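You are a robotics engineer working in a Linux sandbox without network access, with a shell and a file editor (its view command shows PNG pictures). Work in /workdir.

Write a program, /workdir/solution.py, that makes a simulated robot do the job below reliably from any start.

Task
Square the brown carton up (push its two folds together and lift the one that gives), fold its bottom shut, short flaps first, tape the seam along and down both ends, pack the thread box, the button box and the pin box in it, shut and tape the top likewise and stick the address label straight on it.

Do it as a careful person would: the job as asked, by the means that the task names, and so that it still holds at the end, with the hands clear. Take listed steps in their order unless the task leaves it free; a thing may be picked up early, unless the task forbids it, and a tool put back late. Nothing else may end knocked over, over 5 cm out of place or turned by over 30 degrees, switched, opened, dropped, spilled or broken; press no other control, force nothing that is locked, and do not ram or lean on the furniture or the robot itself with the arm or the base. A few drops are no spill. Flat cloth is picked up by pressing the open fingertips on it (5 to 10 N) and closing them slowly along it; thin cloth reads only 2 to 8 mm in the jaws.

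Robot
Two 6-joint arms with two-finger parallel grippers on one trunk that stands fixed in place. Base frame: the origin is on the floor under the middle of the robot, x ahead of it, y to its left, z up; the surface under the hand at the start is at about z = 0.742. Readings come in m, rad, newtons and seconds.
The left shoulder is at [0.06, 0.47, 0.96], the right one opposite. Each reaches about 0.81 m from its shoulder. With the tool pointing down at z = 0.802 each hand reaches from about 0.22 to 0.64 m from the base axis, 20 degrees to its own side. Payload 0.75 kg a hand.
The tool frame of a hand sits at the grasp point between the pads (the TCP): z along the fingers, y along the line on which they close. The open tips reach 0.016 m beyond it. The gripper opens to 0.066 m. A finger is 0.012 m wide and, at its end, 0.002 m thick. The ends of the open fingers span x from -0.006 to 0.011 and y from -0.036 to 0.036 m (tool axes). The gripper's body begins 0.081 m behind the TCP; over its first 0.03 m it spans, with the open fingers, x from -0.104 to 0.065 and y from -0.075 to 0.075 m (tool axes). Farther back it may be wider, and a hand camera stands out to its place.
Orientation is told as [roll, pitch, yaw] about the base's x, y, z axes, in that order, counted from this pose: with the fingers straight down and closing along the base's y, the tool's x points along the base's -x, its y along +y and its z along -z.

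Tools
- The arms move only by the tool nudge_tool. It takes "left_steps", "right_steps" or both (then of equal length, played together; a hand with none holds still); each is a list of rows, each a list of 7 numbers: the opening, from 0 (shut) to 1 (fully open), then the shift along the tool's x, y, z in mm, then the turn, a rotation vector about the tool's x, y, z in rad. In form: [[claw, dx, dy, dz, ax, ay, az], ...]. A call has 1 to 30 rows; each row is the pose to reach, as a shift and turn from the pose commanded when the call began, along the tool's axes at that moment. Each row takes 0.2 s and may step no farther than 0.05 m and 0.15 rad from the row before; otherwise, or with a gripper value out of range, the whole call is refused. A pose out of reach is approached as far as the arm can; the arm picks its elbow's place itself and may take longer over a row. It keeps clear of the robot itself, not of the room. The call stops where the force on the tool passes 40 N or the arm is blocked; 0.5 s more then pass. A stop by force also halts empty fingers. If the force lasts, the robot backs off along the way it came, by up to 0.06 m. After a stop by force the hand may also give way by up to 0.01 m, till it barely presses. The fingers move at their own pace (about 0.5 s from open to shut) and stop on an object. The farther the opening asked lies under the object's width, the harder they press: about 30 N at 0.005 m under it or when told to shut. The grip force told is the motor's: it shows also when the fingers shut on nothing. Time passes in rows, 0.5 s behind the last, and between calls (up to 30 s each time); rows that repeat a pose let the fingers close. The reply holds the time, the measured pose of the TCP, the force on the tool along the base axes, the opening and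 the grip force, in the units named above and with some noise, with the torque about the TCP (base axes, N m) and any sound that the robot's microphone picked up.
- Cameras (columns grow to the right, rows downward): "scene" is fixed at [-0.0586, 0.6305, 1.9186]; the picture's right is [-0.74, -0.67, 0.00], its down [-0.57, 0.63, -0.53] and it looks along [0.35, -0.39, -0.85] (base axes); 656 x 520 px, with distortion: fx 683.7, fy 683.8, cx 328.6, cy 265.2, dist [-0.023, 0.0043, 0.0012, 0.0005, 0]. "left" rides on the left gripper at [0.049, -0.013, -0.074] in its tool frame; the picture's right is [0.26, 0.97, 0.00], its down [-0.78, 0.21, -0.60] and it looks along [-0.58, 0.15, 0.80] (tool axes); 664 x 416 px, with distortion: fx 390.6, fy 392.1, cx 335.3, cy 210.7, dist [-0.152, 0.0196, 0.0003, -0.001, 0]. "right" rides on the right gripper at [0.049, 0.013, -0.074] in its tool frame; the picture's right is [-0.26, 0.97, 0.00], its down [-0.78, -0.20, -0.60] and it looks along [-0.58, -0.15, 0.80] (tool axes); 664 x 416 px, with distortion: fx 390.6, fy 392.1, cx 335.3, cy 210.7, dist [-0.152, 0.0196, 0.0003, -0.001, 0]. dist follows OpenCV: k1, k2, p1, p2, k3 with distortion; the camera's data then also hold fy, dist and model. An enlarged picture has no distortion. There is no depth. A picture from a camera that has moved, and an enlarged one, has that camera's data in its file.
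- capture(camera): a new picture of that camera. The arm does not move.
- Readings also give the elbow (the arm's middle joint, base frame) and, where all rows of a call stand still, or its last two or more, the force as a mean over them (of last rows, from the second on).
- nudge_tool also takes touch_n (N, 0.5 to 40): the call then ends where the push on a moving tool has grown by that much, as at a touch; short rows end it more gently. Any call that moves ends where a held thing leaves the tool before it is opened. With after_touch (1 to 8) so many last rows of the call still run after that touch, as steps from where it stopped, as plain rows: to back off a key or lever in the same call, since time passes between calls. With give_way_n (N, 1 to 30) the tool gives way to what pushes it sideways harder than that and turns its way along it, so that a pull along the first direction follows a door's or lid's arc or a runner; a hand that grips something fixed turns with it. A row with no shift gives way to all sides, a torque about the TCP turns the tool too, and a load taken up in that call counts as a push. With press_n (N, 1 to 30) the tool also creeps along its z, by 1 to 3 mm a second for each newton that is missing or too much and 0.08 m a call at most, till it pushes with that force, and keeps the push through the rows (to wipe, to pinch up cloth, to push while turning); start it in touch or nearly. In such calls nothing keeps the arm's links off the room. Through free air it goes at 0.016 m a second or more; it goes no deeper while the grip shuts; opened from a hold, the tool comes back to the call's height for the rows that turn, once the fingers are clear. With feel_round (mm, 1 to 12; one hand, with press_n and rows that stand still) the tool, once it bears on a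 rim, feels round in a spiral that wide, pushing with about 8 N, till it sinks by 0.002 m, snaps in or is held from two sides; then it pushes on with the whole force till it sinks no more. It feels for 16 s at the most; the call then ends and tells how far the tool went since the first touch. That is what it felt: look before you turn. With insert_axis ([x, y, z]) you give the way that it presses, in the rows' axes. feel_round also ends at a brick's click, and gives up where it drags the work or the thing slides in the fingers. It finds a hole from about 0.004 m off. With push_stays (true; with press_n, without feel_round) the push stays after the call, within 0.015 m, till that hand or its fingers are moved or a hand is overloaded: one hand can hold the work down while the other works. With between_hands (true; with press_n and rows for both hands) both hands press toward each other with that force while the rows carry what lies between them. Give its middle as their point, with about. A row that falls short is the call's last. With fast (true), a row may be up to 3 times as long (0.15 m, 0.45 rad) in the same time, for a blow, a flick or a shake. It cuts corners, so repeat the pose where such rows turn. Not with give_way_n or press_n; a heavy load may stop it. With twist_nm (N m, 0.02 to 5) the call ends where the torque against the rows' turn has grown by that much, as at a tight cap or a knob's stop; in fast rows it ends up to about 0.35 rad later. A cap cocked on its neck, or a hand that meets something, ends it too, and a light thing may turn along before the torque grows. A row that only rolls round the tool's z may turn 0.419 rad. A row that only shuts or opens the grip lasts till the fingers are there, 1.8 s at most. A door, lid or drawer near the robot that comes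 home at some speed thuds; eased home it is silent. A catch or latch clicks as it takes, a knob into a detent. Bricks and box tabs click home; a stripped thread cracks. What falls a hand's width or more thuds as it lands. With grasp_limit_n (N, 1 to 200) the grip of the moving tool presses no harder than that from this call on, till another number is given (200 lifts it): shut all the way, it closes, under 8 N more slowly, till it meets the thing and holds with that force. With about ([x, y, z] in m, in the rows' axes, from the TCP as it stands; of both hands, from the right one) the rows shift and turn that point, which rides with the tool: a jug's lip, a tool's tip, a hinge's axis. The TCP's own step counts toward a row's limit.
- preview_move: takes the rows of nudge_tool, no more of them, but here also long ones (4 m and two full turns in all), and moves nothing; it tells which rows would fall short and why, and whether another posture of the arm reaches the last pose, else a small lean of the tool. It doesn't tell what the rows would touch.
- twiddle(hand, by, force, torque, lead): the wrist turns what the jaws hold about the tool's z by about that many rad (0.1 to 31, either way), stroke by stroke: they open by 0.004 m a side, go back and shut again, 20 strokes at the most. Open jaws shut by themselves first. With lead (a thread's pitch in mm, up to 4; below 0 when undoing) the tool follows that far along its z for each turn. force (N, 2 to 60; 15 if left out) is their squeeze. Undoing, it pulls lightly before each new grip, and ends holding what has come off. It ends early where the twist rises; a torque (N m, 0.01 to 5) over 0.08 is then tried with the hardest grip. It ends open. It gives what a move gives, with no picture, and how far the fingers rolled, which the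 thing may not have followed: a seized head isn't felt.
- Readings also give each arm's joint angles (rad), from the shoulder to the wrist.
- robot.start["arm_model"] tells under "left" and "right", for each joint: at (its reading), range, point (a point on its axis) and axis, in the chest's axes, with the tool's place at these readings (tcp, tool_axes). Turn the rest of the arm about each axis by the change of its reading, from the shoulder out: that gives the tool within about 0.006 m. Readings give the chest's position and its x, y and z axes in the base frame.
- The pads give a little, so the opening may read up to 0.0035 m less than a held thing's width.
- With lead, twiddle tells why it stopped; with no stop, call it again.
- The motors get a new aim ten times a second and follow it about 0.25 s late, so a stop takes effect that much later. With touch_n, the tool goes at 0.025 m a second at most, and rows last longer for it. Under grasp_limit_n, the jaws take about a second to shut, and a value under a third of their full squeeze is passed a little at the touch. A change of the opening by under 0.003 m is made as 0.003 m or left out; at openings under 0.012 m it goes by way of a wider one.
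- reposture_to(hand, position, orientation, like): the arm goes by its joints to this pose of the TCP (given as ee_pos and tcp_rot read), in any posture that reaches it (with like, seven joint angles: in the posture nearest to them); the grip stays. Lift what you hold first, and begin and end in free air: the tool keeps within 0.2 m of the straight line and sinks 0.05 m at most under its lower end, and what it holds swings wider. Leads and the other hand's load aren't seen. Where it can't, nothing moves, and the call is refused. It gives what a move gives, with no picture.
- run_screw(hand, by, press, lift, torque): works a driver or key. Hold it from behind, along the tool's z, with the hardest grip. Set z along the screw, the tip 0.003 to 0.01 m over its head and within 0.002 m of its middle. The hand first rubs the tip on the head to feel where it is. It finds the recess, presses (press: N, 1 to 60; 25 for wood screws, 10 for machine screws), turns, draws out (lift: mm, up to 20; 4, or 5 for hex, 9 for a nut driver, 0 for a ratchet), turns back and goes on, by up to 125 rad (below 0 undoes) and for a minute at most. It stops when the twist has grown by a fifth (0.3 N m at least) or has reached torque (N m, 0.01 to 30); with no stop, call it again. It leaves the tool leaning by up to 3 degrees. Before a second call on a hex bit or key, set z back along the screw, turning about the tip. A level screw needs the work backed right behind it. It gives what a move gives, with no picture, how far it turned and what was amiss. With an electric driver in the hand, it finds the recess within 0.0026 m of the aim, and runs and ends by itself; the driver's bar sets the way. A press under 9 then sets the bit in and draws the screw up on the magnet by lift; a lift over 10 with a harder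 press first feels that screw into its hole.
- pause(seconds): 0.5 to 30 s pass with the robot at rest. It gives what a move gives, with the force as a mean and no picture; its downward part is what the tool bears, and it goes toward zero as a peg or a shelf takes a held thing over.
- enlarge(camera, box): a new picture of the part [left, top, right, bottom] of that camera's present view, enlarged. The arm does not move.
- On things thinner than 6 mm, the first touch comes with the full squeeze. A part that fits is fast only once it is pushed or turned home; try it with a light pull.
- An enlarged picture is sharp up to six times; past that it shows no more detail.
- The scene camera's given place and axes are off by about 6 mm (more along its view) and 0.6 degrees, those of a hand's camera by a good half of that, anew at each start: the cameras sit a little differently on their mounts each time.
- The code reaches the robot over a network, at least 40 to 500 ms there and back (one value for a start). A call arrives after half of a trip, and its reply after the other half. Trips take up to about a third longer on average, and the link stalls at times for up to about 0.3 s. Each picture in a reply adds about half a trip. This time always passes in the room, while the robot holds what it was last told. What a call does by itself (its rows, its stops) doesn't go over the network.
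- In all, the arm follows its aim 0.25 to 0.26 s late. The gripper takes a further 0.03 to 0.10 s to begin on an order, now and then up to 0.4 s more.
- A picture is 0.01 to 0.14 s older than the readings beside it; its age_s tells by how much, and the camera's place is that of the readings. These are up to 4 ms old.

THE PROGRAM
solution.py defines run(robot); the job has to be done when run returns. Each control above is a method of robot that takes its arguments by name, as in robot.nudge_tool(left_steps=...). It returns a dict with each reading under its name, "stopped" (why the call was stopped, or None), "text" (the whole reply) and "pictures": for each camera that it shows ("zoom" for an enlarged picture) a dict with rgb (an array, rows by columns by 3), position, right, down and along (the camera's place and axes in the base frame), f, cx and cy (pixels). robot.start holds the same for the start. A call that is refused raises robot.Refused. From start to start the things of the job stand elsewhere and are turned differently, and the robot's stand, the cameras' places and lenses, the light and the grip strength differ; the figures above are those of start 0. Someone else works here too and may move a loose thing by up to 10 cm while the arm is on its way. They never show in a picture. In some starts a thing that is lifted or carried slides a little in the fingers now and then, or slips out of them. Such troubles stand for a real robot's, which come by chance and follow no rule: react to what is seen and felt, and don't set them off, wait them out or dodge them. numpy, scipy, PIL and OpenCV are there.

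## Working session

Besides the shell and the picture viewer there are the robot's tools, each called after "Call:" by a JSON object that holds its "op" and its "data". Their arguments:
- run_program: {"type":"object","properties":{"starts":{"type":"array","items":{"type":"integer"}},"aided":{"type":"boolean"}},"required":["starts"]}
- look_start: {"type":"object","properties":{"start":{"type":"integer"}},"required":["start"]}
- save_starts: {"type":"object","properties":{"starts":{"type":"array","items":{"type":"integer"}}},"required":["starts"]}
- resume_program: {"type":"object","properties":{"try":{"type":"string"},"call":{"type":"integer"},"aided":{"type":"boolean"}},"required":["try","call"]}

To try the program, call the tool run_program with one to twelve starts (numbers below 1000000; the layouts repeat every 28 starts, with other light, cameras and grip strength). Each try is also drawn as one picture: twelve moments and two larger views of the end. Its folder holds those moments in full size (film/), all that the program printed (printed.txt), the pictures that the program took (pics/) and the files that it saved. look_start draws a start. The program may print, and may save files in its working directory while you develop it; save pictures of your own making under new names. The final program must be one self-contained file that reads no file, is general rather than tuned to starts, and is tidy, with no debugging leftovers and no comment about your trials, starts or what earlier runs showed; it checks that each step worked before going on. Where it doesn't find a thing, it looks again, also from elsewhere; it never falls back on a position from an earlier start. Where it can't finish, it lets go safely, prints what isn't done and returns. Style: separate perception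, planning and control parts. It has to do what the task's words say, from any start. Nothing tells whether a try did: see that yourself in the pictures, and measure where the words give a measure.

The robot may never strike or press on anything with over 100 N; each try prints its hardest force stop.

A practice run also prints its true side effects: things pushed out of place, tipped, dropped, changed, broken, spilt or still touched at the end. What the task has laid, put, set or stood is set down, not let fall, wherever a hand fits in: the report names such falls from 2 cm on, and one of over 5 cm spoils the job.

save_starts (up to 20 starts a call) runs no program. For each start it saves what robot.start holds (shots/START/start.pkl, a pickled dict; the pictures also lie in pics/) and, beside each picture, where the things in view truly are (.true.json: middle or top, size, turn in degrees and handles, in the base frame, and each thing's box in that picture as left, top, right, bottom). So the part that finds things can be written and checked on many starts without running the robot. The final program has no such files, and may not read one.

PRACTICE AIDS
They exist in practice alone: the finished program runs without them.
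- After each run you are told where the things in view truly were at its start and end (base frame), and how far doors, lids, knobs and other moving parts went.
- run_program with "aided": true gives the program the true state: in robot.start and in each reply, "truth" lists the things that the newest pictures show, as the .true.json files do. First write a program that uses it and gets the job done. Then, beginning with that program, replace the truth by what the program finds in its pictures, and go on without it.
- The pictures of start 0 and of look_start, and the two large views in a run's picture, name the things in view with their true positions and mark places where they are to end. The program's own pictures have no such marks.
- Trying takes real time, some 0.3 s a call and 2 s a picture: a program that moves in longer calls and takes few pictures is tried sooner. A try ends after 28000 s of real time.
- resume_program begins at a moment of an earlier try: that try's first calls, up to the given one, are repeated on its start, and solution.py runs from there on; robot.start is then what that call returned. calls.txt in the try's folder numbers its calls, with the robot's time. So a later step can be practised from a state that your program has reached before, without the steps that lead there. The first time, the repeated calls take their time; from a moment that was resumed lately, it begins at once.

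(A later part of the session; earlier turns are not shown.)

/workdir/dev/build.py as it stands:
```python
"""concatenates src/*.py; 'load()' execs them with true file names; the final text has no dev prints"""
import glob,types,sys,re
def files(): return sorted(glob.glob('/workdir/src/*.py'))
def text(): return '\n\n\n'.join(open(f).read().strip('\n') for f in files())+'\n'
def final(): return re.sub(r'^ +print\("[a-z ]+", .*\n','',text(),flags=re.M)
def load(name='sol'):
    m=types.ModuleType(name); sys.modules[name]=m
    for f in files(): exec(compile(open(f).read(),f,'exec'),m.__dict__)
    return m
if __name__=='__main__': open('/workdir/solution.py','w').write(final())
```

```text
truly, at the end (base frame, m): brown carton middle [0.437, 0.027, 0.792], turned -15.0 degrees; address label middle [0.428, -0.011, 0.842], turned -105.0 degrees; label feeder middle [0.382, -0.273, 0.777], turned -70.0 degrees; blue tape gun middle [0.585, -0.335, 0.769], turned 104.0 degrees; brown carton back wall middle [0.399, -0.112, 0.792], turned to 89.3 degrees (shut 90.0, open 0.0); brown carton back top flap middle [0.408, -0.077, 0.84], turned to 90.2 degrees (shut 90.0, open 0.0)
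truly, parts that move: brown carton back bottom flap turns from 90 (shut) to 0 (open) degrees: 0 at the start, 0 to 90.4 on the way, 90 at the end; brown carton front bottom flap turns from 90 (shut) to 0 (open) degrees: 0 at the start, 0 to 90.3 on the way, 90 at the end; brown carton left bottom flap turns from 90 (shut) to 0 (open) degrees: 0 at the start, 0 to 144.2 on the way, 89.7 at the end; brown carton back wall turns from 90 (shut) to 0 (open) degrees: 178 at the start, 45 to 178 on the way, 89.3 at the end; brown carton left wall turns from 90 (shut) to 0 (open) degrees: 2 at the start, 2 to 135 on the way, 90.7 at the end; brown carton back top flap turns from 90 (shut) to 0 (open) degrees: 0 at the start, -0.5 to 90.3 on the way, 90.2 at the end; brown carton left top flap turns from 90 (shut) to 0 (open) degrees: 0 at the start, -0.2 to 139.8 on the way, 90 at the end; brown carton front top flap turns from 90 (shut) to 0 (open) degrees: 0 at the start, -0.2 to 90.3 on the way, 90.3 at the end

start 34: the program ran to its end; ended at 1481 s after 748 calls; force stops 0; side effects: none; picture: runs/099_start34/film.png
truly, at the start (base frame, m): brown carton middle [0.413, 0.17, 0.744], turned -90.0 degrees; thread box middle [0.368, 0.398, 0.757], turned 104.0 degrees; brown carton inside top [0.371, 0.17, 0.815], turned -90.0 degrees; button box middle [0.541, 0.32, 0.757], turned -49.0 degrees; pin box middle [0.307, 0.529, 0.753], turned -128.0 degrees; address label middle [0.343, -0.19, 0.815], turned -90.0 degrees; brown carton back bottom flap middle [0.329, 0.03, 0.753], turned to 0.0 degrees (shut 90.0, open 0.0); brown carton right bottom flap middle [0.333, 0.0, 0.746], turned to -0.0 degrees (shut 90.0, open 0.0); brown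 carton back wall middle [0.413, 0.03, 0.753], turned to 178.0 degrees (shut 90.0, open 0.0); brown carton right wall middle [0.413, 0.0, 0.746], turned to 2.0 degrees (shut 90.0, open 0.0); brown carton front bottom flap middle [0.329, 0.17, 0.744], turned to 0.0 degrees (shut 90.0, open 0.0); brown carton left bottom flap middle [0.333, 0.2, 0.75], turned to 0.0 degrees (shut 90.0, open 0.0); brown carton left wall middle [0.413, 0.2, 0.75], turned to 2.0 degrees (shut 90.0, open 0.0); brown carton back top flap middle [0.497, 0.03, 0.753], turned to 0.0 degrees (shut 90.0, open 0.0); brown carton right top flap middle [0.493, 0.0, 0.746], turned to -0.0 degrees (shut 90.0, open 0.0); label feeder middle [0.376, -0.19, 0.777], turned -90.0 degrees
truly, at the end (base frame, m): brown carton middle [0.436, 0.047, 0.792], turned -15.0 degrees; address label middle [0.433, 0.007, 0.842], turned -105.0 degrees; label feeder middle [0.376, -0.19, 0.777], turned -90.0 degrees; blue tape gun middle [0.566, -0.233, 0.769], turned 95.0 degrees; brown carton back wall middle [0.4, -0.093, 0.792], turned to 90.7 degrees (shut 90.0, open 0.0)
truly, parts that move: brown carton back bottom flap turns from 90 (shut) to 0 (open) degrees: 0 at the start, 0 to 90.4 on the way, 90 at the end; brown carton right bottom flap turns from 90 (shut) to 0 (open) degrees: -0 at the start, -0 to 144 on the way, 89.7 at the end; brown carton back wall turns from 90 (shut) to 0 (open) degrees: 178 at the start, 45 to 178 on the way, 90.7 at the end; brown carton right wall turns from 90 (shut) to 0 (open) degrees: 2 at the start, 2 to 135 on the way, 89.3 at the end; brown carton front bottom flap turns from 90 (shut) to 0 (open) degrees: 0 at the start, 0 to 90.3 on the way, 90 at the end;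 brown carton left bottom flap turns from 90 (shut) to 0 (open) degrees: 0 at the start, 0 to 144.2 on the way, 89.7 at the end; brown carton left wall turns from 90 (shut) to 0 (open) degrees: 2 at the start, 2 to 135 on the way, 89.3 at the end; brown carton back top flap turns from 90 (shut) to 0 (open) degrees: 0 at the start, -11 to 90.3 on the way, 90.1 at the end
Trying again, as stopped in row 10 (left hand): the held thing left the tool; the commanded pose is now the measured one.
Trying again, as a hand was held up.

start 35: the program ran to its end; ended at 1225 s after 602 calls; force stops 0; side effects: none; picture: runs/099_start35/film.png
truly, at the start (base frame, m): brown carton middle [0.465, 0.108, 0.744], turned -94.0 degrees; thread box middle [0.414, 0.337, 0.757], turned 65.0 degrees; brown carton inside top [0.423, 0.111, 0.815], turned -94.0 degrees; button box middle [0.624, 0.407, 0.756], turned 104.0 degrees; pin box middle [0.518, 0.317, 0.753], turned -51.0 degrees; address label middle [0.455, -0.252, 0.815], turned -69.0 degrees; brown carton back bottom flap middle [0.372, -0.026, 0.753], turned to 0.0 degrees (shut 90.0, open 0.0); brown carton back wall middle [0.456, -0.031, 0.753], turned to 178.0 degrees (shut 90.0, open 0.0); brown carton left bottom flap middle [0.387, 0.144, 0.75], turned to 0.0 degrees (shut 90.0, open 0.0); brown carton left wall middle [0.467, 0.138, 0.75], turned to 2.0 degrees (shut 90.0, open 0.0); brown carton front bottom flap middle [0.381, 0.114, 0.744], turned to 0.0 degrees (shut 90.0, open 0.0); brown carton back top flap middle [0.54, -0.037, 0.753], turned to 0.0 degrees (shut 90.0, open 0.0); label feeder middle [0.486, -0.24, 0.777], turned -69.0 degrees; brown carton left top flap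 middle [0.547, 0.133, 0.75], turned to 0.0 degrees (shut 90.0, open 0.0); brown carton front top flap middle [0.549, 0.103, 0.744], turned to 0.0 degrees (shut 90.0, open 0.0)
truly, at the end (base frame, m): brown carton middle [0.5, 0.02, 0.792], turned -20.0 degrees; address label middle [0.489, -0.015, 0.842], turned -109.0 degrees; label feeder middle [0.486, -0.24, 0.777], turned -69.0 degrees; brown carton back wall middle [0.451, -0.115, 0.792], turned to 90.1 degrees (shut 90.0, open 0.0); brown carton back top flap middle [0.463, -0.081, 0.84], turned to 90.2 degrees (shut 90.0, open 0.0)
truly, parts that move: brown carton back bottom flap turns from 90 (shut) to 0 (open) degrees: 0 at the start, 0 to 90.3 on the way, 90 at the end; brown carton back wall turns from 90 (shut) to 0 (open) degrees: 178 at the start, 45 to 178 on the way, 90.1 at the end; brown carton left bottom flap turns from 90 (shut) to 0 (open) degrees: 0 at the start, 0 to 143.8 on the way, 89.8 at the end; brown carton left wall turns from 90 (shut) to 0 (open) degrees: 2 at the start, 2 to 135 on the way, 89.9 at the end; brown carton front bottom flap turns from 90 (shut) to 0 (open) degrees: 0 at the start, 0 to 90.3 on the way, 90 at the end; brown carton back top flap turns from 90 (shut) to 0 (open) degrees: 0 at the start, -0.7 to 90.3 on the way, 90.2 at the end; brown carton left top flap turns from 90 (shut) to 0 (open) degrees: 0 at the start, -1.2 to 139.7 on the way, 90 at the end; brown carton front top flap turns from 90 (shut) to 0 (open) degrees: 0 at the start, -0.4 to 90.3 on the way, 90.3 at the end

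start 36: the program ran to its end; ended at 1286 s after 661 calls; force stops 0; side effects: none; picture: runs/099_start36/film.png
truly, at the start (base frame, m): brown carton middle [0.499, 0.094, 0.744], turned -96.0 degrees; thread box middle [0.404, 0.344, 0.757], turned 79.0 degrees; brown carton inside top [0.457, 0.098, 0.815], turned -96.0 degrees; button box middle [0.617, 0.381, 0.756], turned 168.0 degrees; pin box middle [0.558, 0.3, 0.753], turned -179.0 degrees; address label middle [0.406, -0.274, 0.815], turned -83.0 degrees; brown carton back bottom flap middle [0.401, -0.036, 0.753], turned to 0.0 degrees (shut 90.0, open 0.0); brown carton front bottom flap middle [0.415, 0.103, 0.744], turned to 0.0 degrees (shut 90.0, open 0.0); brown carton back wall middle [0.484, -0.045, 0.753], turned to 178.0 degrees (shut 90.0, open 0.0); brown carton left bottom flap middle [0.422, 0.132, 0.75], turned to 0.0 degrees (shut 90.0, open 0.0); brown carton left wall middle [0.502, 0.124, 0.75], turned to 2.0 degrees (shut 90.0, open 0.0); label feeder middle [0.439, -0.27, 0.777], turned -83.0 degrees; brown carton back top flap middle [0.567, -0.054, 0.753], turned to 0.0 degrees (shut 90.0, open 0.0); brown carton front top flap middle [0.582, 0.085, 0.744], turned to 0.0 degrees (shut 90.0, open 0.0); brown carton left top flap middle [0.581, 0.115, 0.75], turned to 0.0 degrees (shut 90.0, open 0.0)
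truly, at the end (base frame, m): brown carton middle [0.528, -0.016, 0.792], turned -28.0 degrees; address label middle [0.514, -0.051, 0.842], turned -118.0 degrees; label feeder middle [0.439, -0.27, 0.777], turned -83.0 degrees; brown carton back wall middle [0.462, -0.143, 0.792], turned to 90.6 degrees (shut 90.0, open 0.0); brown carton back top flap middle [0.479, -0.112, 0.84], turned to 90.2 degrees (shut 90.0, open 0.0)
truly, parts that move: brown carton back bottom flap turns from 90 (shut) to 0 (open) degrees: 0 at the start, 0 to 90.4 on the way, 90 at the end; brown carton front bottom flap turns from 90 (shut) to 0 (open) degrees: 0 at the start, 0 to 90.4 on the way, 90 at the end; brown carton back wall turns from 90 (shut) to 0 (open) degrees: 178 at the start, 45 to 178 on the way, 90.6 at the end; brown carton left bottom flap turns from 90 (shut) to 0 (open) degrees: 0 at the start, -7.6 to 139.4 on the way, 89.7 at the end; brown carton left wall turns from 90 (shut) to 0 (open) degrees: 2 at the start, 2 to 135 on the way, 89.4 at the end; brown carton back top flap turns from 90 (shut) to 0 (open) degrees: 0 at the start, -4.5 to 90.3 on the way, 90.2 at the end; brown carton front top flap turns from 90 (shut) to 0 (open) degrees: 0 at the start, -0.9 to 90.3 on the way, 90.3 at the end; brown carton left top flap turns from 90 (shut) to 0 (open) degrees: 0 at the start, -7.5 to 139.1 on the way, 90 at the end

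start 37: the program ran to its end; ended at 1839 s after 868 calls; force stops 0; side effects: none; picture: runs/099_start37/film.png
truly, at the start (base frame, m): brown carton middle [0.413, 0.12, 0.744], turned -90.0 degrees; thread box middle [0.346, 0.338, 0.757], turned -160.0 degrees; brown carton inside top [0.371, 0.12, 0.815], turned -90.0 degrees; button box middle [0.539, 0.32, 0.756], turned 105.0 degrees; pin box middle [0.447, 0.436, 0.753], turned -121.0 degrees; address label middle [0.343, -0.24, 0.815], turned -90.0 degrees; brown carton back bottom flap middle [0.329, -0.02, 0.753], turned to 0.0 degrees (shut 90.0, open 0.0); brown carton back wall middle [0.413, -0.02, 0.753], turned to 178.0 degrees (shut 90.0, open 0.0); brown carton front bottom flap middle [0.329, 0.12, 0.744], turned to 0.0 degrees (shut 90.0, open 0.0); brown carton left bottom flap middle [0.333, 0.15, 0.75], turned to 0.0 degrees (shut 90.0, open 0.0); brown carton left wall middle [0.413, 0.15, 0.75], turned to 2.0 degrees (shut 90.0, open 0.0); brown carton back top flap middle [0.497, -0.02, 0.753], turned to 0.0 degrees (shut 90.0, open 0.0); label feeder middle [0.376, -0.24, 0.777], turned -90.0 degrees; brown carton front top flap middle [0.497, 0.12, 0.744], turned to 0.0 degrees (shut 90.0, open 0.0); brown carton left top flap middle [0.493, 0.15, 0.75], turned to 0.0 degrees (shut 90.0, open 0.0); blue tape gun middle [0.552, -0.306, 0.769], turned 93.0 degrees
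truly, at the end (base frame, m): brown carton middle [0.357, 0.026, 0.792], turned -41.0 degrees; address label middle [0.335, -0.006, 0.842], turned -131.0 degrees; label feeder middle [0.34, -0.274, 0.777], turned -80.0 degrees; brown carton right top flap middle [0.36, -0.072, 0.836], turned to 90.0 degrees (shut 90.0, open 0.0); brown carton right wall middle [0.387, -0.096, 0.792], turned to 89.6 degrees (shut 90.0, open 0.0); brown carton back wall middle [0.264, -0.083, 0.792], turned to 90.4 degrees (shut 90.0, open 0.0); brown carton back top flap middle [0.287, -0.056, 0.84], turned to 90.2 degrees (shut 90.0, open 0.0); blue tape gun middle [0.459, -0.097, 0.771], turned -118.0 degrees
truly, parts that move: brown carton back bottom flap turns from 90 (shut) to 0 (open) degrees: 0 at the start, -0.6 to 90.3 on the way, 90 at the end; brown carton back wall turns from 90 (shut) to 0 (open) degrees: 178 at the start, 45 to 178 on the way, 90.4 at the end; brown carton front bottom flap turns from 90 (shut) to 0 (open) degrees: 0 at the start, -0.1 to 90.3 on the way, 90.1 at the end; brown carton left bottom flap turns from 90 (shut) to 0 (open) degrees: 0 at the start, 0 to 144.2 on the way, 89.7 at the end; brown carton left wall turns from 90 (shut) to 0 (open) degrees: 2 at the start, 2 to 135 on the way, 89.6 at the end; brown carton back top flap turns from 90 (shut) to 0 (open) degrees: 0 at the start, -1.1 to 90.3 on the way, 90.2 at the end; brown carton front top flap turns from 90 (shut) to 0 (open) degrees: 0 at the start, -0.4 to 90.3 on the way, 90.3 at the end; brown carton left top flap turns from 90 (shut) to 0 (open) degrees: 0 at the start, -0.2 to 139.7 on the way, 90 at the end
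Trying again, as the tape gun has slipped out of the fingers.
Trying again, as the tape gun has slipped out of the fingers.

start 39: the program ran to its end; ended at 1195 s after 608 calls; force stops 0; side effects: none; picture: runs/099_start39/film.png
truly, at the start (base frame, m): brown carton middle [0.425, 0.1, 0.744], turned -102.0 degrees; thread box middle [0.327, 0.366, 0.757], turned -145.0 degrees; brown carton inside top [0.384, 0.109, 0.815], turned -102.0 degrees; button box middle [0.549, 0.343, 0.756], turned -131.0 degrees; pin box middle [0.442, 0.343, 0.753], turned -115.0 degrees; address label middle [0.317, -0.251, 0.815], turned -114.0 degrees; brown carton back bottom flap middle [0.314, -0.019, 0.753], turned to 0.0 degrees (shut 90.0, open 0.0); brown carton right bottom flap middle [0.311, -0.049, 0.746], turned to -0.0 degrees (shut 90.0, open 0.0); brown carton back wall middle [0.396, -0.037, 0.753], turned to 178.0 degrees (shut 90.0, open 0.0); brown carton right wall middle [0.39, -0.066, 0.746], turned to 2.0 degrees (shut 90.0, open 0.0); brown carton front bottom flap middle [0.343, 0.118, 0.744], turned to 0.0 degrees (shut 90.0, open 0.0); brown carton left bottom flap middle [0.353, 0.146, 0.75], turned to 0.0 degrees (shut 90.0, open 0.0); brown carton left wall middle [0.432, 0.129, 0.75], turned to 2.0 degrees (shut 90.0, open 0.0); brown carton back top flap middle [0.478, -0.054, 0.753], turned to 0.0 degrees (shut 90.0, open 0.0); brown carton right top flap middle [0.468, -0.083, 0.746], turned to -0.0 degrees (shut 90.0, open 0.0); brown carton front top flap middle [0.507, 0.082, 0.744], turned to 0.0 degrees (shut 90.0, open 0.0)
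truly, at the end (base frame, m): brown carton middle [0.435, 0.04, 0.792], turned -15.0 degrees; address label middle [0.431, 0.0, 0.842], turned -105.0 degrees; label feeder middle [0.347, -0.264, 0.777], turned -114.0 degrees; blue tape gun middle [0.588, -0.345, 0.769], turned 97.0 degrees; brown carton back wall middle [0.399, -0.099, 0.792], turned to 90.4 degrees (shut 90.0, open 0.0)
truly, parts that move: brown carton back bottom flap turns from 90 (shut) to 0 (open) degrees: 0 at the start, -0.7 to 90.4 on the way, 90 at the end; brown carton right bottom flap turns from 90 (shut) to 0 (open) degrees: -0 at the start, -0 to 148.4 on the way, 89.7 at the end; brown carton back wall turns from 90 (shut) to 0 (open) degrees: 178 at the start, 45 to 178 on the way, 90.4 at the end; brown carton right wall turns from 90 (shut) to 0 (open) degrees: 2 at the start, 2 to 135 on the way, 89.6 at the end; brown carton front bottom flap turns from 90 (shut) to 0 (open) degrees: 0 at the start, -0.2 to 90.3 on the way, 90 at the end; brown carton left bottom flap turns from 90 (shut) to 0 (open) degrees: 0 at the start, 0 to 144.6 on the way, 89.7 at the end; brown carton left wall turns from 90 (shut) to 0 (open) degrees: 2 at the start, 2 to 135 on the way, 89.6 at the end; brown carton back top flap turns from 90 (shut) to 0 (open) degrees: 0 at the start, -3 to 90.3 on the way, 90.2 at the end
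Trying again, as a hand was held up.

start 42: the program ran to its end; ended at 1301 s after 608 calls; force stops 0; side effects: pc gun is still touched; picture: runs/099_start42/film.png
truly, at the start (base frame, m): brown carton middle [0.431, 0.203, 0.744], turned -111.0 degrees; thread box middle [0.326, 0.436, 0.757], turned 5.0 degrees; brown carton inside top [0.392, 0.218, 0.815], turned -111.0 degrees; button box middle [0.517, 0.496, 0.756], turned 72.0 degrees; pin box middle [0.424, 0.561, 0.753], turned -161.0 degrees; address label middle [0.307, -0.17, 0.815], turned -90.0 degrees; brown carton right bottom flap middle [0.295, 0.073, 0.746], turned to -0.0 degrees (shut 90.0, open 0.0); brown carton back bottom flap middle [0.303, 0.103, 0.753], turned to 0.0 degrees (shut 90.0, open 0.0); brown carton right wall middle [0.37, 0.044, 0.746], turned to 2.0 degrees (shut 90.0, open 0.0); brown carton back wall middle [0.381, 0.072, 0.753], turned to 178.0 degrees (shut 90.0, open 0.0); brown carton right top flap middle [0.444, 0.015, 0.746], turned to -0.0 degrees (shut 90.0, open 0.0); brown carton back top flap middle [0.459, 0.042, 0.753], turned to 0.0 degrees (shut 90.0, open 0.0); label feeder middle [0.34, -0.17, 0.777], turned -90.0 degrees; brown carton front bottom flap middle [0.353, 0.233, 0.744], turned to 0.0 degrees (shut 90.0, open 0.0); brown carton left bottom flap middle [0.368, 0.26, 0.75], turned to 0.0 degrees (shut 90.0, open 0.0); brown carton left wall middle [0.442, 0.231, 0.75], turned to 2.0 degrees (shut 90.0, open 0.0)
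truly, at the end (base frame, m): brown carton middle [0.427, 0.063, 0.792], turned -17.0 degrees; button box middle [0.357, 0.034, 0.765], turned -112.0 degrees; pin box middle [0.417, 0.024, 0.759], turned -107.0 degrees; address label middle [0.307, -0.17, 0.815], turned -90.0 degrees; blue tape gun middle [0.179, -0.431, 1.624], turned 17.0 degrees
truly, parts that move: brown carton right bottom flap turns from 90 (shut) to 0 (open) degrees: -0 at the start, -0 to 144.6 on the way, 89.7 at the end; brown carton back bottom flap turns from 90 (shut) to 0 (open) degrees: 0 at the start, 0 to 90.4 on the way, 90 at the end; brown carton right wall turns from 90 (shut) to 0 (open) degrees: 2 at the start, 2 to 135 on the way, 89.7 at the end; brown carton back wall turns from 90 (shut) to 0 (open) degrees: 178 at the start, 45 to 178 on the way, 90.3 at the end; brown carton right top flap turns from 90 (shut) to 0 (open) degrees: -0 at the start, -0 to 137.7 on the way, 87.1 at the end; brown carton back top flap turns from 90 (shut) to 0 (open) degrees: 0 at the start, -4.2 to 89.7 on the way, 52.3 at the end; brown carton front bottom flap turns from 90 (shut) to 0 (open) degrees: 0 at the start, 0 to 90.3 on the way, 90 at the end; brown carton left bottom flap turns from 90 (shut) to 0 (open) degrees: 0 at the start, 0 to 144.1 on the way, 89.7 at the end
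Trying again, as the gun is not in the hand as it should be.
Trying again, as the right hand finds no free way to [ 0.559 -0.295  0.912].
Trying again, as the right hand finds no free way to [ 0.559 -0.295  0.912].
Trying again, as the right hand finds no free way to [ 0.559 -0.295  0.912].
Trying again, as the right hand finds no free way to [ 0.559 -0.295  0.912].
Trying again, as the right hand finds no free way to [ 0.559 -0.295  0.912].
Trying again, as the right hand finds no free way to [ 0.559 -0.295  0.912].
Trying again, as the right hand finds no free way to [ 0.559 -0.295  0.912].
Trying again, as the right hand finds no free way to [ 0.559 -0.295  0.912].
Trying again, as the right hand finds no free way to [ 0.559 -0.295  0.912].
Trying again, as the right hand finds no free way to [ 0.559 -0.295  0.912].
Trying again, as the right hand finds no free way to [ 0.559 -0.295  0.912].
Trying again, as the right hand finds no free way to [ 0.559 -0.295  0.912].
Trying again, as the right hand finds no free way to [ 0.559 -0.295  0.912].
Trying again, as the right hand finds no free way to [ 0.559 -0.295  0.912].
Trying again, as the right hand finds no free way to [ 0.559 -0.295  0.912].
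Trying again, as the right hand finds no free way to [ 0.559 -0.295  0.912].
Trying again, as the right hand finds no free way to [ 0.559 -0.295  0.912].
Trying again, as the right hand finds no free way to [ 0.559 -0.295  0.912].
Trying again, as the right hand finds no free way to [ 0.559 -0.295  0.912].
Trying again, as the right hand finds no free way to [ 0.559 -0.295  0.912].
Trying again, as the right hand finds no free way to [ 0.559 -0.295  0.912].
Trying again, as the right hand finds no free way to [ 0.559 -0.295  0.912].
Trying again, as the right hand finds no free way to [ 0.559 -0.295  0.912].
Trying again, as the right hand finds no free way to [ 0.559 -0.295  0.912].
Trying again, as the right hand finds no free way to [ 0.559 -0.295  0.912].
Trying again, as the right hand finds no free way to [ 0.559 -0.295  0.912].
Trying again, as the right hand finds no free way to [ 0.559 -0.295  0.912].
Trying again, as the right hand finds no free way to [ 0.559 -0.295  0.912].
A hand still holds something, as the right hand finds no free way to [ 0.559 -0.295  0.912].
Stopped, as the right hand finds no free way to [ 0.559 -0.295  0.912]. Not done: taping its top, sticking the label on, tidying up.

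start 45: the program ran to its end; ended at 1640 s after 787 calls; force stops 0; side effects: none; picture: runs/099_start45/film.png
truly, at the start (base frame, m): brown carton middle [0.416, 0.215, 0.744], turned -97.0 degrees; thread box middle [0.35, 0.425, 0.757], turned 0.0 degrees; brown carton inside top [0.374, 0.22, 0.815], turned -97.0 degrees; button box middle [0.457, 0.4, 0.756], turned -73.0 degrees; pin box middle [0.425, 0.546, 0.753], turned 112.0 degrees; address label middle [0.323, -0.18, 0.815], turned -106.0 degrees; brown carton back bottom flap middle [0.317, 0.085, 0.753], turned to 0.0 degrees (shut 90.0, open 0.0); brown carton back wall middle [0.4, 0.076, 0.753], turned to 178.0 degrees (shut 90.0, open 0.0); label feeder middle [0.355, -0.189, 0.777], turned -106.0 degrees; brown carton back top flap middle [0.483, 0.066, 0.753], turned to 0.0 degrees (shut 90.0, open 0.0); brown carton front bottom flap middle [0.333, 0.224, 0.744], turned to 0.0 degrees (shut 90.0, open 0.0); brown carton left bottom flap middle [0.34, 0.254, 0.75], turned to 0.0 degrees (shut 90.0, open 0.0); brown carton left wall middle [0.419, 0.245, 0.75], turned to 2.0 degrees (shut 90.0, open 0.0); brown carton front top flap middle [0.499, 0.205, 0.744], turned to 0.0 degrees (shut 90.0, open 0.0); brown carton left top flap middle [0.499, 0.236, 0.75], turned to 0.0 degrees (shut 90.0, open 0.0); blue tape gun middle [0.613, -0.234, 0.769], turned 107.0 degrees
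truly, at the end (base frame, m): brown carton middle [0.428, 0.041, 0.792], turned -17.0 degrees; address label middle [0.422, 0.003, 0.842], turned -109.0 degrees; label feeder middle [0.355, -0.189, 0.777], turned -106.0 degrees; brown carton back wall middle [0.385, -0.095, 0.792], turned to 89.9 degrees (shut 90.0, open 0.0); cuff block middle [0.635, -0.62, 0.753], turned -8.0 degrees; brown carton back top flap middle [0.396, -0.061, 0.84], turned to 90.2 degrees (shut 90.0, open 0.0)
truly, parts that move: brown carton back bottom flap turns from 90 (shut) to 0 (open) degrees: 0 at the start, -1.8 to 90.3 on the way, 90 at the end; brown carton back wall turns from 90 (shut) to 0 (open) degrees: 178 at the start, 45 to 178 on the way, 89.9 at the end; brown carton back top flap turns from 90 (shut) to 0 (open) degrees: 0 at the start, -5.1 to 90.3 on the way, 90.2 at the end; brown carton front bottom flap turns from 90 (shut) to 0 (open) degrees: 0 at the start, -1.6 to 90.3 on the way, 90 at the end; brown carton left bottom flap turns from 90 (shut) to 0 (open) degrees: 0 at the start, 0 to 144.3 on the way, 89.7 at the end; brown carton left wall turns from 90 (shut) to 0 (open) degrees: 2 at the start, 2 to 135 on the way, 90.1 at the end; brown carton front top flap turns from 90 (shut) to 0 (open) degrees: 0 at the start, -0.5 to 90.3 on the way, 90.3 at the end; brown carton left top flap turns from 90 (shut) to 0 (open) degrees: 0 at the start, -0.8 to 139.9 on the way, 90 at the end
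Trying again, as stopped in row 1 (left hand): the held thing left the tool; the commanded pose is now the measured one.
Trying again, as stopped in row 4 (left hand): the held thing left the tool; the commanded pose is now the measured one.
Trying again, as stopped in row 3 (left hand): the held thing left the tool; the commanded pose is now the measured one.

start 47: the program ran to its end; ended at 1324 s after 628 calls; force stops 0; side effects: none; picture: runs/099_start47/film.png
truly, at the start (base frame, m): brown carton middle [0.386, 0.088, 0.744], turned -95.0 degrees; thread box middle [0.511, 0.369, 0.757], turned -41.0 degrees; brown carton inside top [0.344, 0.092, 0.815], turned -95.0 degrees; button box middle [0.338, 0.32, 0.756], turned -120.0 degrees; pin box middle [0.308, 0.438, 0.753], turned 114.0 degrees; address label middle [0.319, -0.225, 0.815], turned -109.0 degrees; brown carton back bottom flap middle [0.29, -0.044, 0.753], turned to 0.0 degrees (shut 90.0, open 0.0); brown carton back wall middle [0.373, -0.051, 0.753], turned to 178.0 degrees (shut 90.0, open 0.0); brown carton front bottom flap middle [0.302, 0.095, 0.744], turned to 0.0 degrees (shut 90.0, open 0.0); brown carton left bottom flap middle [0.309, 0.125, 0.75], turned to 0.0 degrees (shut 90.0, open 0.0); brown carton left wall middle [0.389, 0.118, 0.75], turned to 2.0 degrees (shut 90.0, open 0.0); brown carton back top flap middle [0.457, -0.059, 0.753], turned to 0.0 degrees (shut 90.0, open 0.0); label feeder middle [0.35, -0.235, 0.777], turned -109.0 degrees; brown carton front top flap middle [0.469, 0.081, 0.744], turned to 0.0 degrees (shut 90.0, open 0.0); brown carton left top flap middle [0.468, 0.111, 0.75], turned to 0.0 degrees (shut 90.0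, open 0.0)
truly, at the end (base frame, m): brown carton middle [0.435, 0.036, 0.792], turned -15.0 degrees; address label middle [0.432, -0.003, 0.842], turned -103.0 degrees; label feeder middle [0.35, -0.235, 0.777], turned -109.0 degrees; blue tape gun middle [0.577, -0.321, 0.769], turned 88.0 degrees; brown carton back wall middle [0.398, -0.102, 0.792], turned to 90.3 degrees (shut 90.0, open 0.0); brown carton back top flap middle [0.407, -0.068, 0.84], turned to 90.2 degrees (shut 90.0, open 0.0)
truly, parts that move: brown carton back bottom flap turns from 90 (shut) to 0 (open) degrees: 0 at the start, -0.9 to 90.4 on the way, 90 at the end; brown carton back wall turns from 90 (shut) to 0 (open) degrees: 178 at the start, 45 to 178 on the way, 90.3 at the end; brown carton front bottom flap turns from 90 (shut) to 0 (open) degrees: 0 at the start, -0.6 to 90.3 on the way, 90 at the end; brown carton left bottom flap turns from 90 (shut) to 0 (open) degrees: 0 at the start, 0 to 144.2 on the way, 89.7 at the end; brown carton left wall turns from 90 (shut) to 0 (open) degrees: 2 at the start, 2 to 135 on the way, 89.7 at the end; brown carton back top flap turns from 90 (shut) to 0 (open) degrees: 0 at the start, -0.3 to 90.3 on the way, 90.2 at the end; brown carton front top flap turns from 90 (shut) to 0 (open) degrees: 0 at the start, -0.7 to 90.4 on the way, 90.3 at the end; brown carton left top flap turns from 90 (shut) to 0 (open) degrees: 0 at the start, 0 to 139.9 on the way, 90 at the end
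Trying again, as stopped in row 3 (right hand): the arm was blocked; the commanded pose is now the measured one.
```

```bash
cd /workdir && cp solution.py bak/solution_099.py; ls runs/099_start42 runs/099_start42/film; ls runs/099_start42/pics | wc -l; cat dev/f.sh; tail -22 runs/099_start42/calls.txt | cut -c1-200
```

```text
runs/099_start42:
calls.txt
film
film.png
pics
printed.txt
solution.py

runs/099_start42/film:
00_0s.png
01_45s.png
02_98s.png
03_142s.png
04_206s.png
05_325s.png
06_440s.png
07_693s.png
08_787s.png
09_925s.png
10_1150s.png
11_1301s.png
290
f () 
{ 
    awk -F'[][]' -v a=$2 -v b=$3 '$2>=a && $2<=b' runs/$1/log.txt | sed 's/np.float64//g; s/\([0-9]\.[0-9]\{3\}\)[0-9]*/\1/g' | cut -c1-${4:-170}
}
587 1257.6 s nudge_tool
588 1259.9 s nudge_tool
589 1261.2 s nudge_tool
590 1263.0 s nudge_tool
591 1264.7 s nudge_tool
592 1267.0 s nudge_tool
593 1268.3 s nudge_tool
594 1270.0 s nudge_tool
595 1271.8 s nudge_tool
596 1274.1 s nudge_tool
597 1275.5 s nudge_tool
598 1277.9 s nudge_tool
599 1280.3 s nudge_tool
600 1282.6 s nudge_tool
601 1284.9 s nudge_tool
602 1287.2 s nudge_tool
603 1289.5 s nudge_tool
604 1291.8 s nudge_tool
605 1294.2 s nudge_tool
606 1296.5 s nudge_tool
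607 1298.8 s nudge_tool
608 1301.2 s nudge_tool
```

View /workdir/runs/099_start42/film.png

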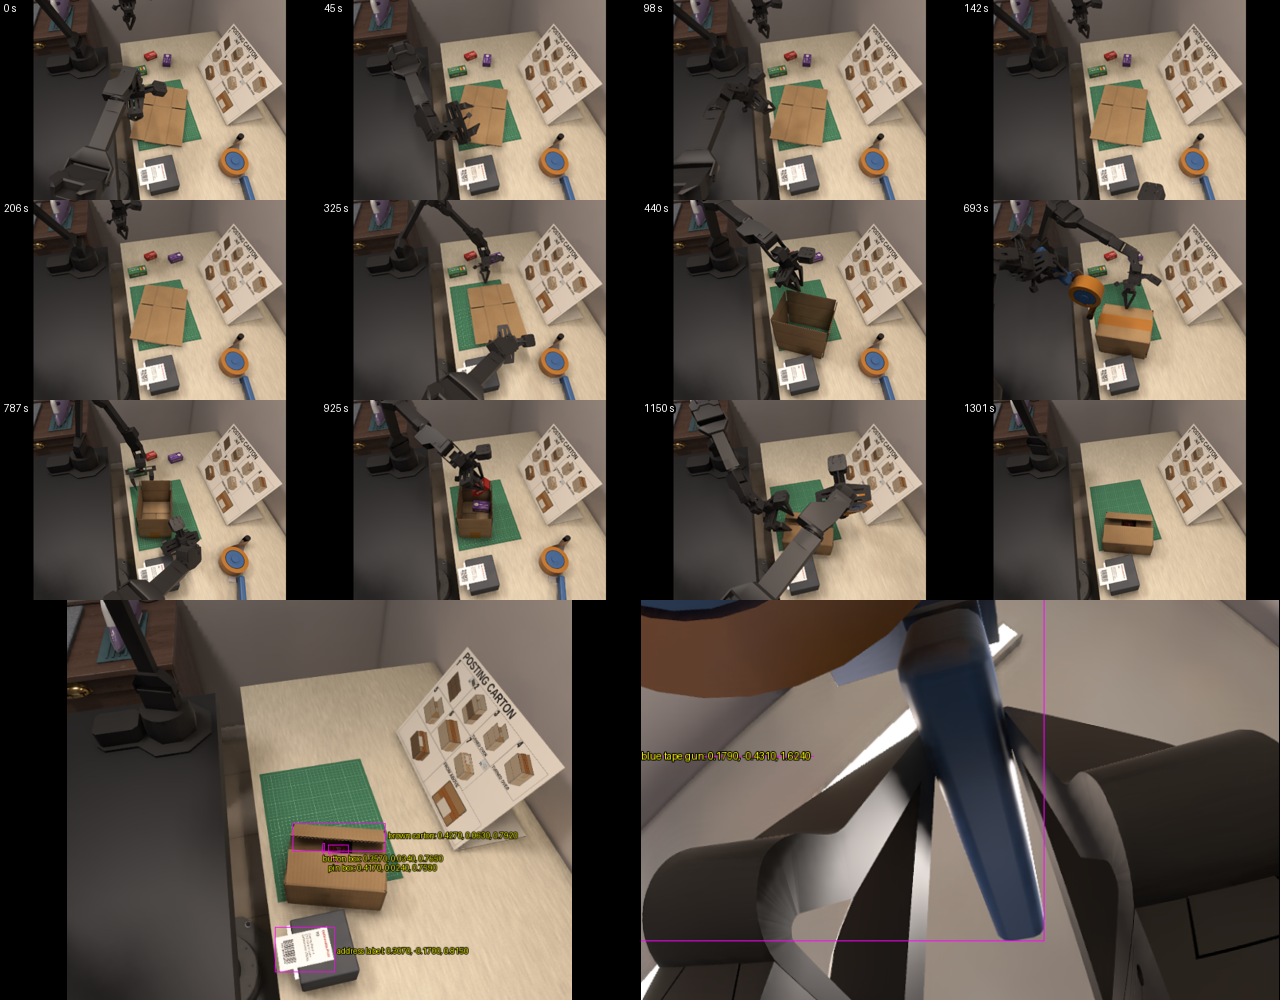

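```bash
cd /workdir && grep -v nudge runs/099_start42/calls.txt | tail -12; ls runs/099_start42/pics | tail -12; ls runs/099_start37/pics | grep png | tr '\n' ' ' | cut -c1-3000; cat dev/vis.py
```

```text
490 1063.3 s capture
500 1091.6 s pause
503 1096.9 s capture
505 1099.7 s capture
506 1100.1 s enlarge
508 1106.2 s capture
509 1106.6 s enlarge
523 1139.3 s enlarge
524 1139.7 s capture
525 1140.0 s capture
529 1144.9 s capture
530 1145.3 s enlarge
562_zoom.json
562_zoom.png
576_zoom.json
576_zoom.png
577_left.json
577_left.png
578_right.json
578_right.png
582_left.json
582_left.png
583_zoom.json
583_zoom.png
000_left.png 000_right.png 000_scene.png 008_scene.png 009_zoom.png 011_left.png 015_left.png 017_left.png 020_left.png 024_left.png 028_left.png 032_left.png 034_left.png 041_right.png 047_right.png 050_right.png 052_right.png 055_right.png 059_right.png 062_right.png 064_right.png 074_scene.png 075_zoom.png 076_zoom.png 077_zoom.png 079_left.png 082_left.png 084_right.png 086_right.png 089_left.png 090_zoom.png 102_left.png 104_zoom.png 106_left.png 107_zoom.png 120_left.png 121_zoom.png 124_left.png 125_zoom.png 138_left.png 139_zoom.png 142_left.png 143_zoom.png 149_zoom.png 150_left.png 151_right.png 159_zoom.png 160_left.png 161_right.png 165_zoom.png 166_left.png 167_right.png 204_left.png 206_right.png 207_zoom.png 213_zoom.png 214_left.png 215_right.png 233_scene.png 235_left.png 237_right.png 238_zoom.png 243_zoom.png 244_left.png 245_right.png 262_left.png 264_right.png 265_zoom.png 268_zoom.png 269_left.png 270_right.png 285_left.png 287_right.png 288_zoom.png 290_right.png 291_zoom.png 305_zoom.png 306_left.png 307_right.png 311_left.png 312_zoom.png 354_right.png 355_zoom.png 358_left.png 361_right.png 366_zoom.png 368_right.png 369_zoom.png 388_scene.png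 389_zoom.png 390_zoom.png 391_zoom.png 393_left.png 395_left.png 397_right.png 399_right.png 400_right.png 401_zoom.png 403_right.png 404_zoom.png 420_zoom.png 421_left.png 422_right.png 427_left.png 428_zoom.png 471_right.png 472_zoom.png 476_left.png 478_right.png 483_zoom.png 485_right.png 486_zoom.png 502_zoom.png 503_left.png 504_right.png 509_left.png 510_zoom.png 552_scene.png 553_zoom.png 554_zoom.png 555_zoom.png 557_left.png 559_left.png 561_right.png 563_right.png 564_right.png 565_zoom.png 567_left.png 569_right.png 573_zoom.png 576_zoom.png 577_left.png 579_right.png 592_scene.png 594_left.png 596_right.png 597_zoom.png 600_left.png 601_zoom.png 610_zoom.png 611_left.png 612_right.png 623_left.png 630_left.png 631_zoom.png 644_zoom.png 645_left.png 646_right.png 655_left.png 661_left.png 662_zoom.png 673_zoom.png 674_left.png 675_right.png 685_left.png 690_zoom.png 691_left.png 692_right.png 703_left.png 705_right.png 706_zoom.png 709_zoom.png 710_left.png 711_right.png 729_left.png 731_right.png 732_zoom.png 736_zoom.png 737_left.png 738_right.png 750_left.png 752_right.png 753_zoom.png 755_right.png 756_zoom.png 758_right.png 759_zoom.png 761_right.png 762_zoom.png 767_right.png 768_zoom.png 781_zoom.png 782_left.png 783_right.png 788_left.png 789_zoom.png 826_right.png 827_zoom.png 830_left.png 832_right.png 838_zoom.png 840_right.png 841_zoom.png 855_left.png 856_zoom.png 857_zoom.png 858_left.png 859_right.png 890_left.png 892_zoom.png 894_right.png 895_zoom.png 905_right.png 906_zoom.png 908_right.png 909_zoom.png 916_right.png 917_zoom.png 919_right.png 920_zoom.png 927_right.png 928_zoom.png 
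import sys; sys.path.insert(0,'/workdir/dev')
import build,pickle,json,time,glob,os; build.load()
from sol import *
np.set_printoptions(precision=4,suppress=True,linewidth=200)
def draw(view,things,others=(),hid=True):
    im=view.rgb.clip(0,255).astype('u1').copy()
    if hid: im[view.hidden>.5]=im[view.hidden>.5]//2+np.array([0,0,40],'u1')
    for t in things:
        o=Outline(t,view,[x for x in others if x is not t])
        for p,f in zip(o.pixels,o.free): cv2.circle(im,(int(p[0]*16),int(p[1]*16)),22,(255,0,255) if f else (0,255,255),-1,cv2.LINE_AA,4)
    return im
def sheet(ims,cols,w=520,h=None,out='/workdir/view/a.png'):
    h=h or int(w*.72); I=[]
    for im in ims:
        s=min(w/im.shape[1],h/im.shape[0]); x=cv2.resize(im,None,fx=s,fy=s,interpolation=cv2.INTER_AREA); c=np.zeros((h,w,3),'u1'); c[:min(h,x.shape[0]),:min(w,x.shape[1])]=x[:h,:w]; I.append(c)
    I+=[I[0]*0]*(-len(I)%cols); cv2.imwrite(out,np.vstack([np.hstack(I[i:i+cols]) for i in range(0,len(I),cols)])[...,::-1])
def rq(r,h): return np.delete(r[h+'_joint angles'],2)*(vec(-1,1,1,-1,1,-1) if h=='left' else 1)
def rballs(r):
    b=[Chain(h,rq(r,h)).silhouette(r[h+'_grip_width']/JAW) for h in SIDES]; return np.vstack([x[0] for x in b]),np.concatenate([x[1] for x in b])
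```

```bash
cd /workdir && cat > dev/pp.py <<'EOF'
"""pp.py RUN cols name.. -> view/a.png from the try's own pics"""
import sys,glob,cv2,numpy as np
run,cols=sys.argv[1],int(sys.argv[2]); w=1300//cols; h=int(w*.7); I=[]
for n in sys.argv[3:]:
    r=run
    if ':' in n: r,n=n.split(':'); r=run.split('_')[0]+'_start'+r
    f=(glob.glob(f'/workdir/runs/{r}/pics/{n}_*.png')+glob.glob(f'/workdir/runs/{r}/film/{n[1:]}_*.png' if n[0]=='f' else '/x'))[0]
    im=cv2.imread(f); s=min(w/im.shape[1],h/im.shape[0]); x=cv2.resize(im,None,fx=s,fy=s,interpolation=cv2.INTER_AREA); c=np.zeros((h,w,3),'u1'); c[:min(h,x.shape[0]),:min(w,x.shape[1])]=x[:h,:w]
    cv2.putText(c,r[-2:]+' '+f.split('/')[-1][:-4],(4,14),0,.45,(0,255,255),1); I.append(c)
I+=[I[0]*0]*(-len(I)%cols); cv2.imwrite('/workdir/view/a.png',np.vstack([np.hstack(I[i:i+cols]) for i in range(0,len(I),cols)]))
EOF
python3 dev/pp.py 099_start42 3 562 576 577 578 582 583; sed -n '505,535p' runs/099_start42/calls.txt | tr '\n' ';'
```

```text
505 1099.7 s capture;506 1100.1 s enlarge;507 1106.0 s nudge_tool;508 1106.2 s capture;509 1106.6 s enlarge;510 1108.1 s nudge_tool;511 1109.0 s nudge_tool;512 1109.9 s nudge_tool;513 1110.8 s nudge_tool;514 1112.2 s nudge_tool;515 1114.9 s nudge_tool;516 1117.3 s nudge_tool;517 1121.2 s nudge_tool;518 1124.9 s nudge_tool;519 1126.4 s nudge_tool;520 1130.8 s nudge_tool;521 1135.0 s nudge_tool;522 1139.1 s nudge_tool;523 1139.3 s enlarge;524 1139.7 s capture;525 1140.0 s capture;526 1141.1 s nudge_tool;527 1142.0 s nudge_tool;528 1144.7 s nudge_tool;529 1144.9 s capture;530 1145.3 s enlarge;531 1147.4 s nudge_tool;532 1149.6 s nudge_tool;533 1151.7 s nudge_tool;534 1153.0 s nudge_tool;535 1155.5 s nudge_tool;
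```

View /workdir/view/a.png

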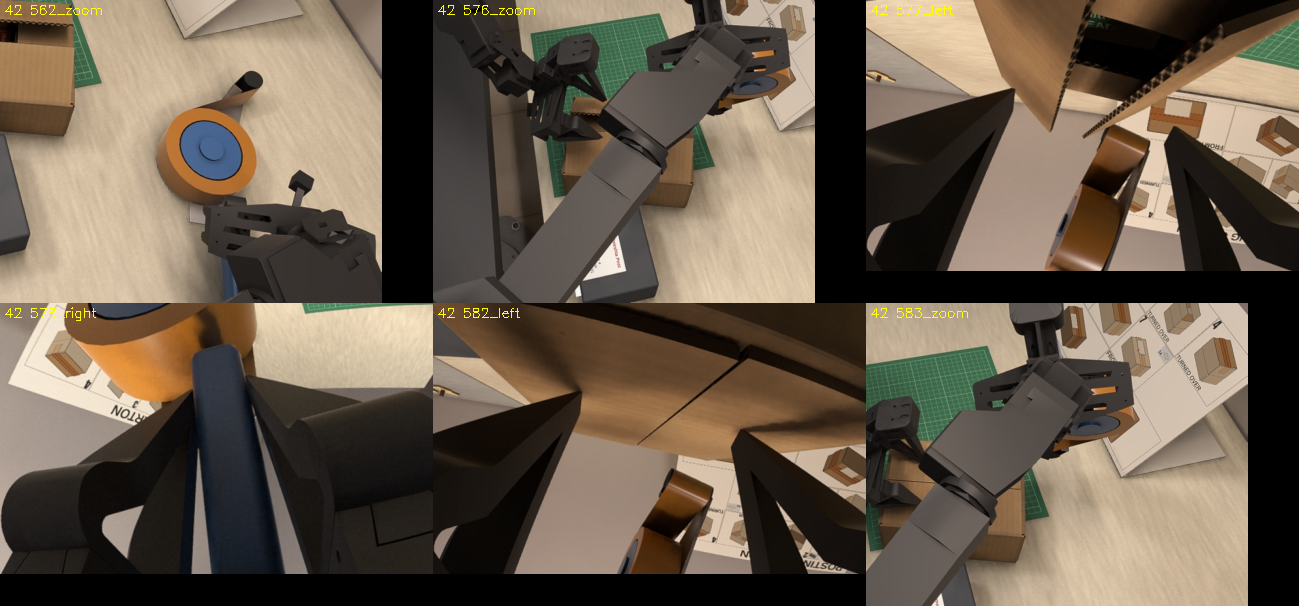

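```bash
cd /workdir && ls runs/099_start42/pics | grep png | awk -F_ '$1>250 && $1<330' | tr '\n' ' '; python3 dev/pp.py 099_start37 4 307 311 422 427 504 509 783 788 42:578 42:582 42:561 ; grep -v nudge runs/099_start37/calls.txt | awk '$1>270 && $1<540' | tr '\n' ';' | sed 's/capture/c/g; s/enlarge/e/g; s/ s / /g'
```

```text
266_left.png 268_right.png 269_zoom.png 272_zoom.png 273_left.png 274_right.png 289_left.png 292_right.png 293_zoom.png 296_right.png 297_zoom.png 305_right.png 306_zoom.png 308_right.png 309_zoom.png 325_zoom.png 326_left.png 327_right.png 309 652.5 c;310 652.9 e;313 661.5 c;315 664.5 c;320 680.7 e;322 687.2 c;323 687.6 e;339 714.8 reposture_to;341 721.0 c;342 721.4 e;343 721.8 e;344 722.2 e;346 725.6 c;348 728.8 c;350 732.1 c;352 735.0 c;353 736.0 c;354 736.3 e;356 740.5 c;357 740.9 e;372 776.8 e;373 777.2 c;374 777.6 c;379 783.6 c;380 784.0 e;421 883.3 c;422 883.7 e;425 892.1 c;427 895.3 c;432 911.8 e;434 918.2 c;435 918.6 e;450 955.1 e;451 955.5 c;452 955.9 c;457 962.2 c;458 962.6 e;496 1060.5 reposture_to;498 1066.5 c;499 1066.9 e;500 1067.2 e;501 1067.7 e;503 1071.1 c;505 1074.3 c;507 1077.6 c;509 1080.4 c;510 1081.3 c;511 1081.7 e;513 1088.8 c;515 1093.2 c;519 1107.7 e;522 1122.5 e;523 1122.9 c;524 1123.3 c;537 1151.3 c;539 1157.9 c;
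```

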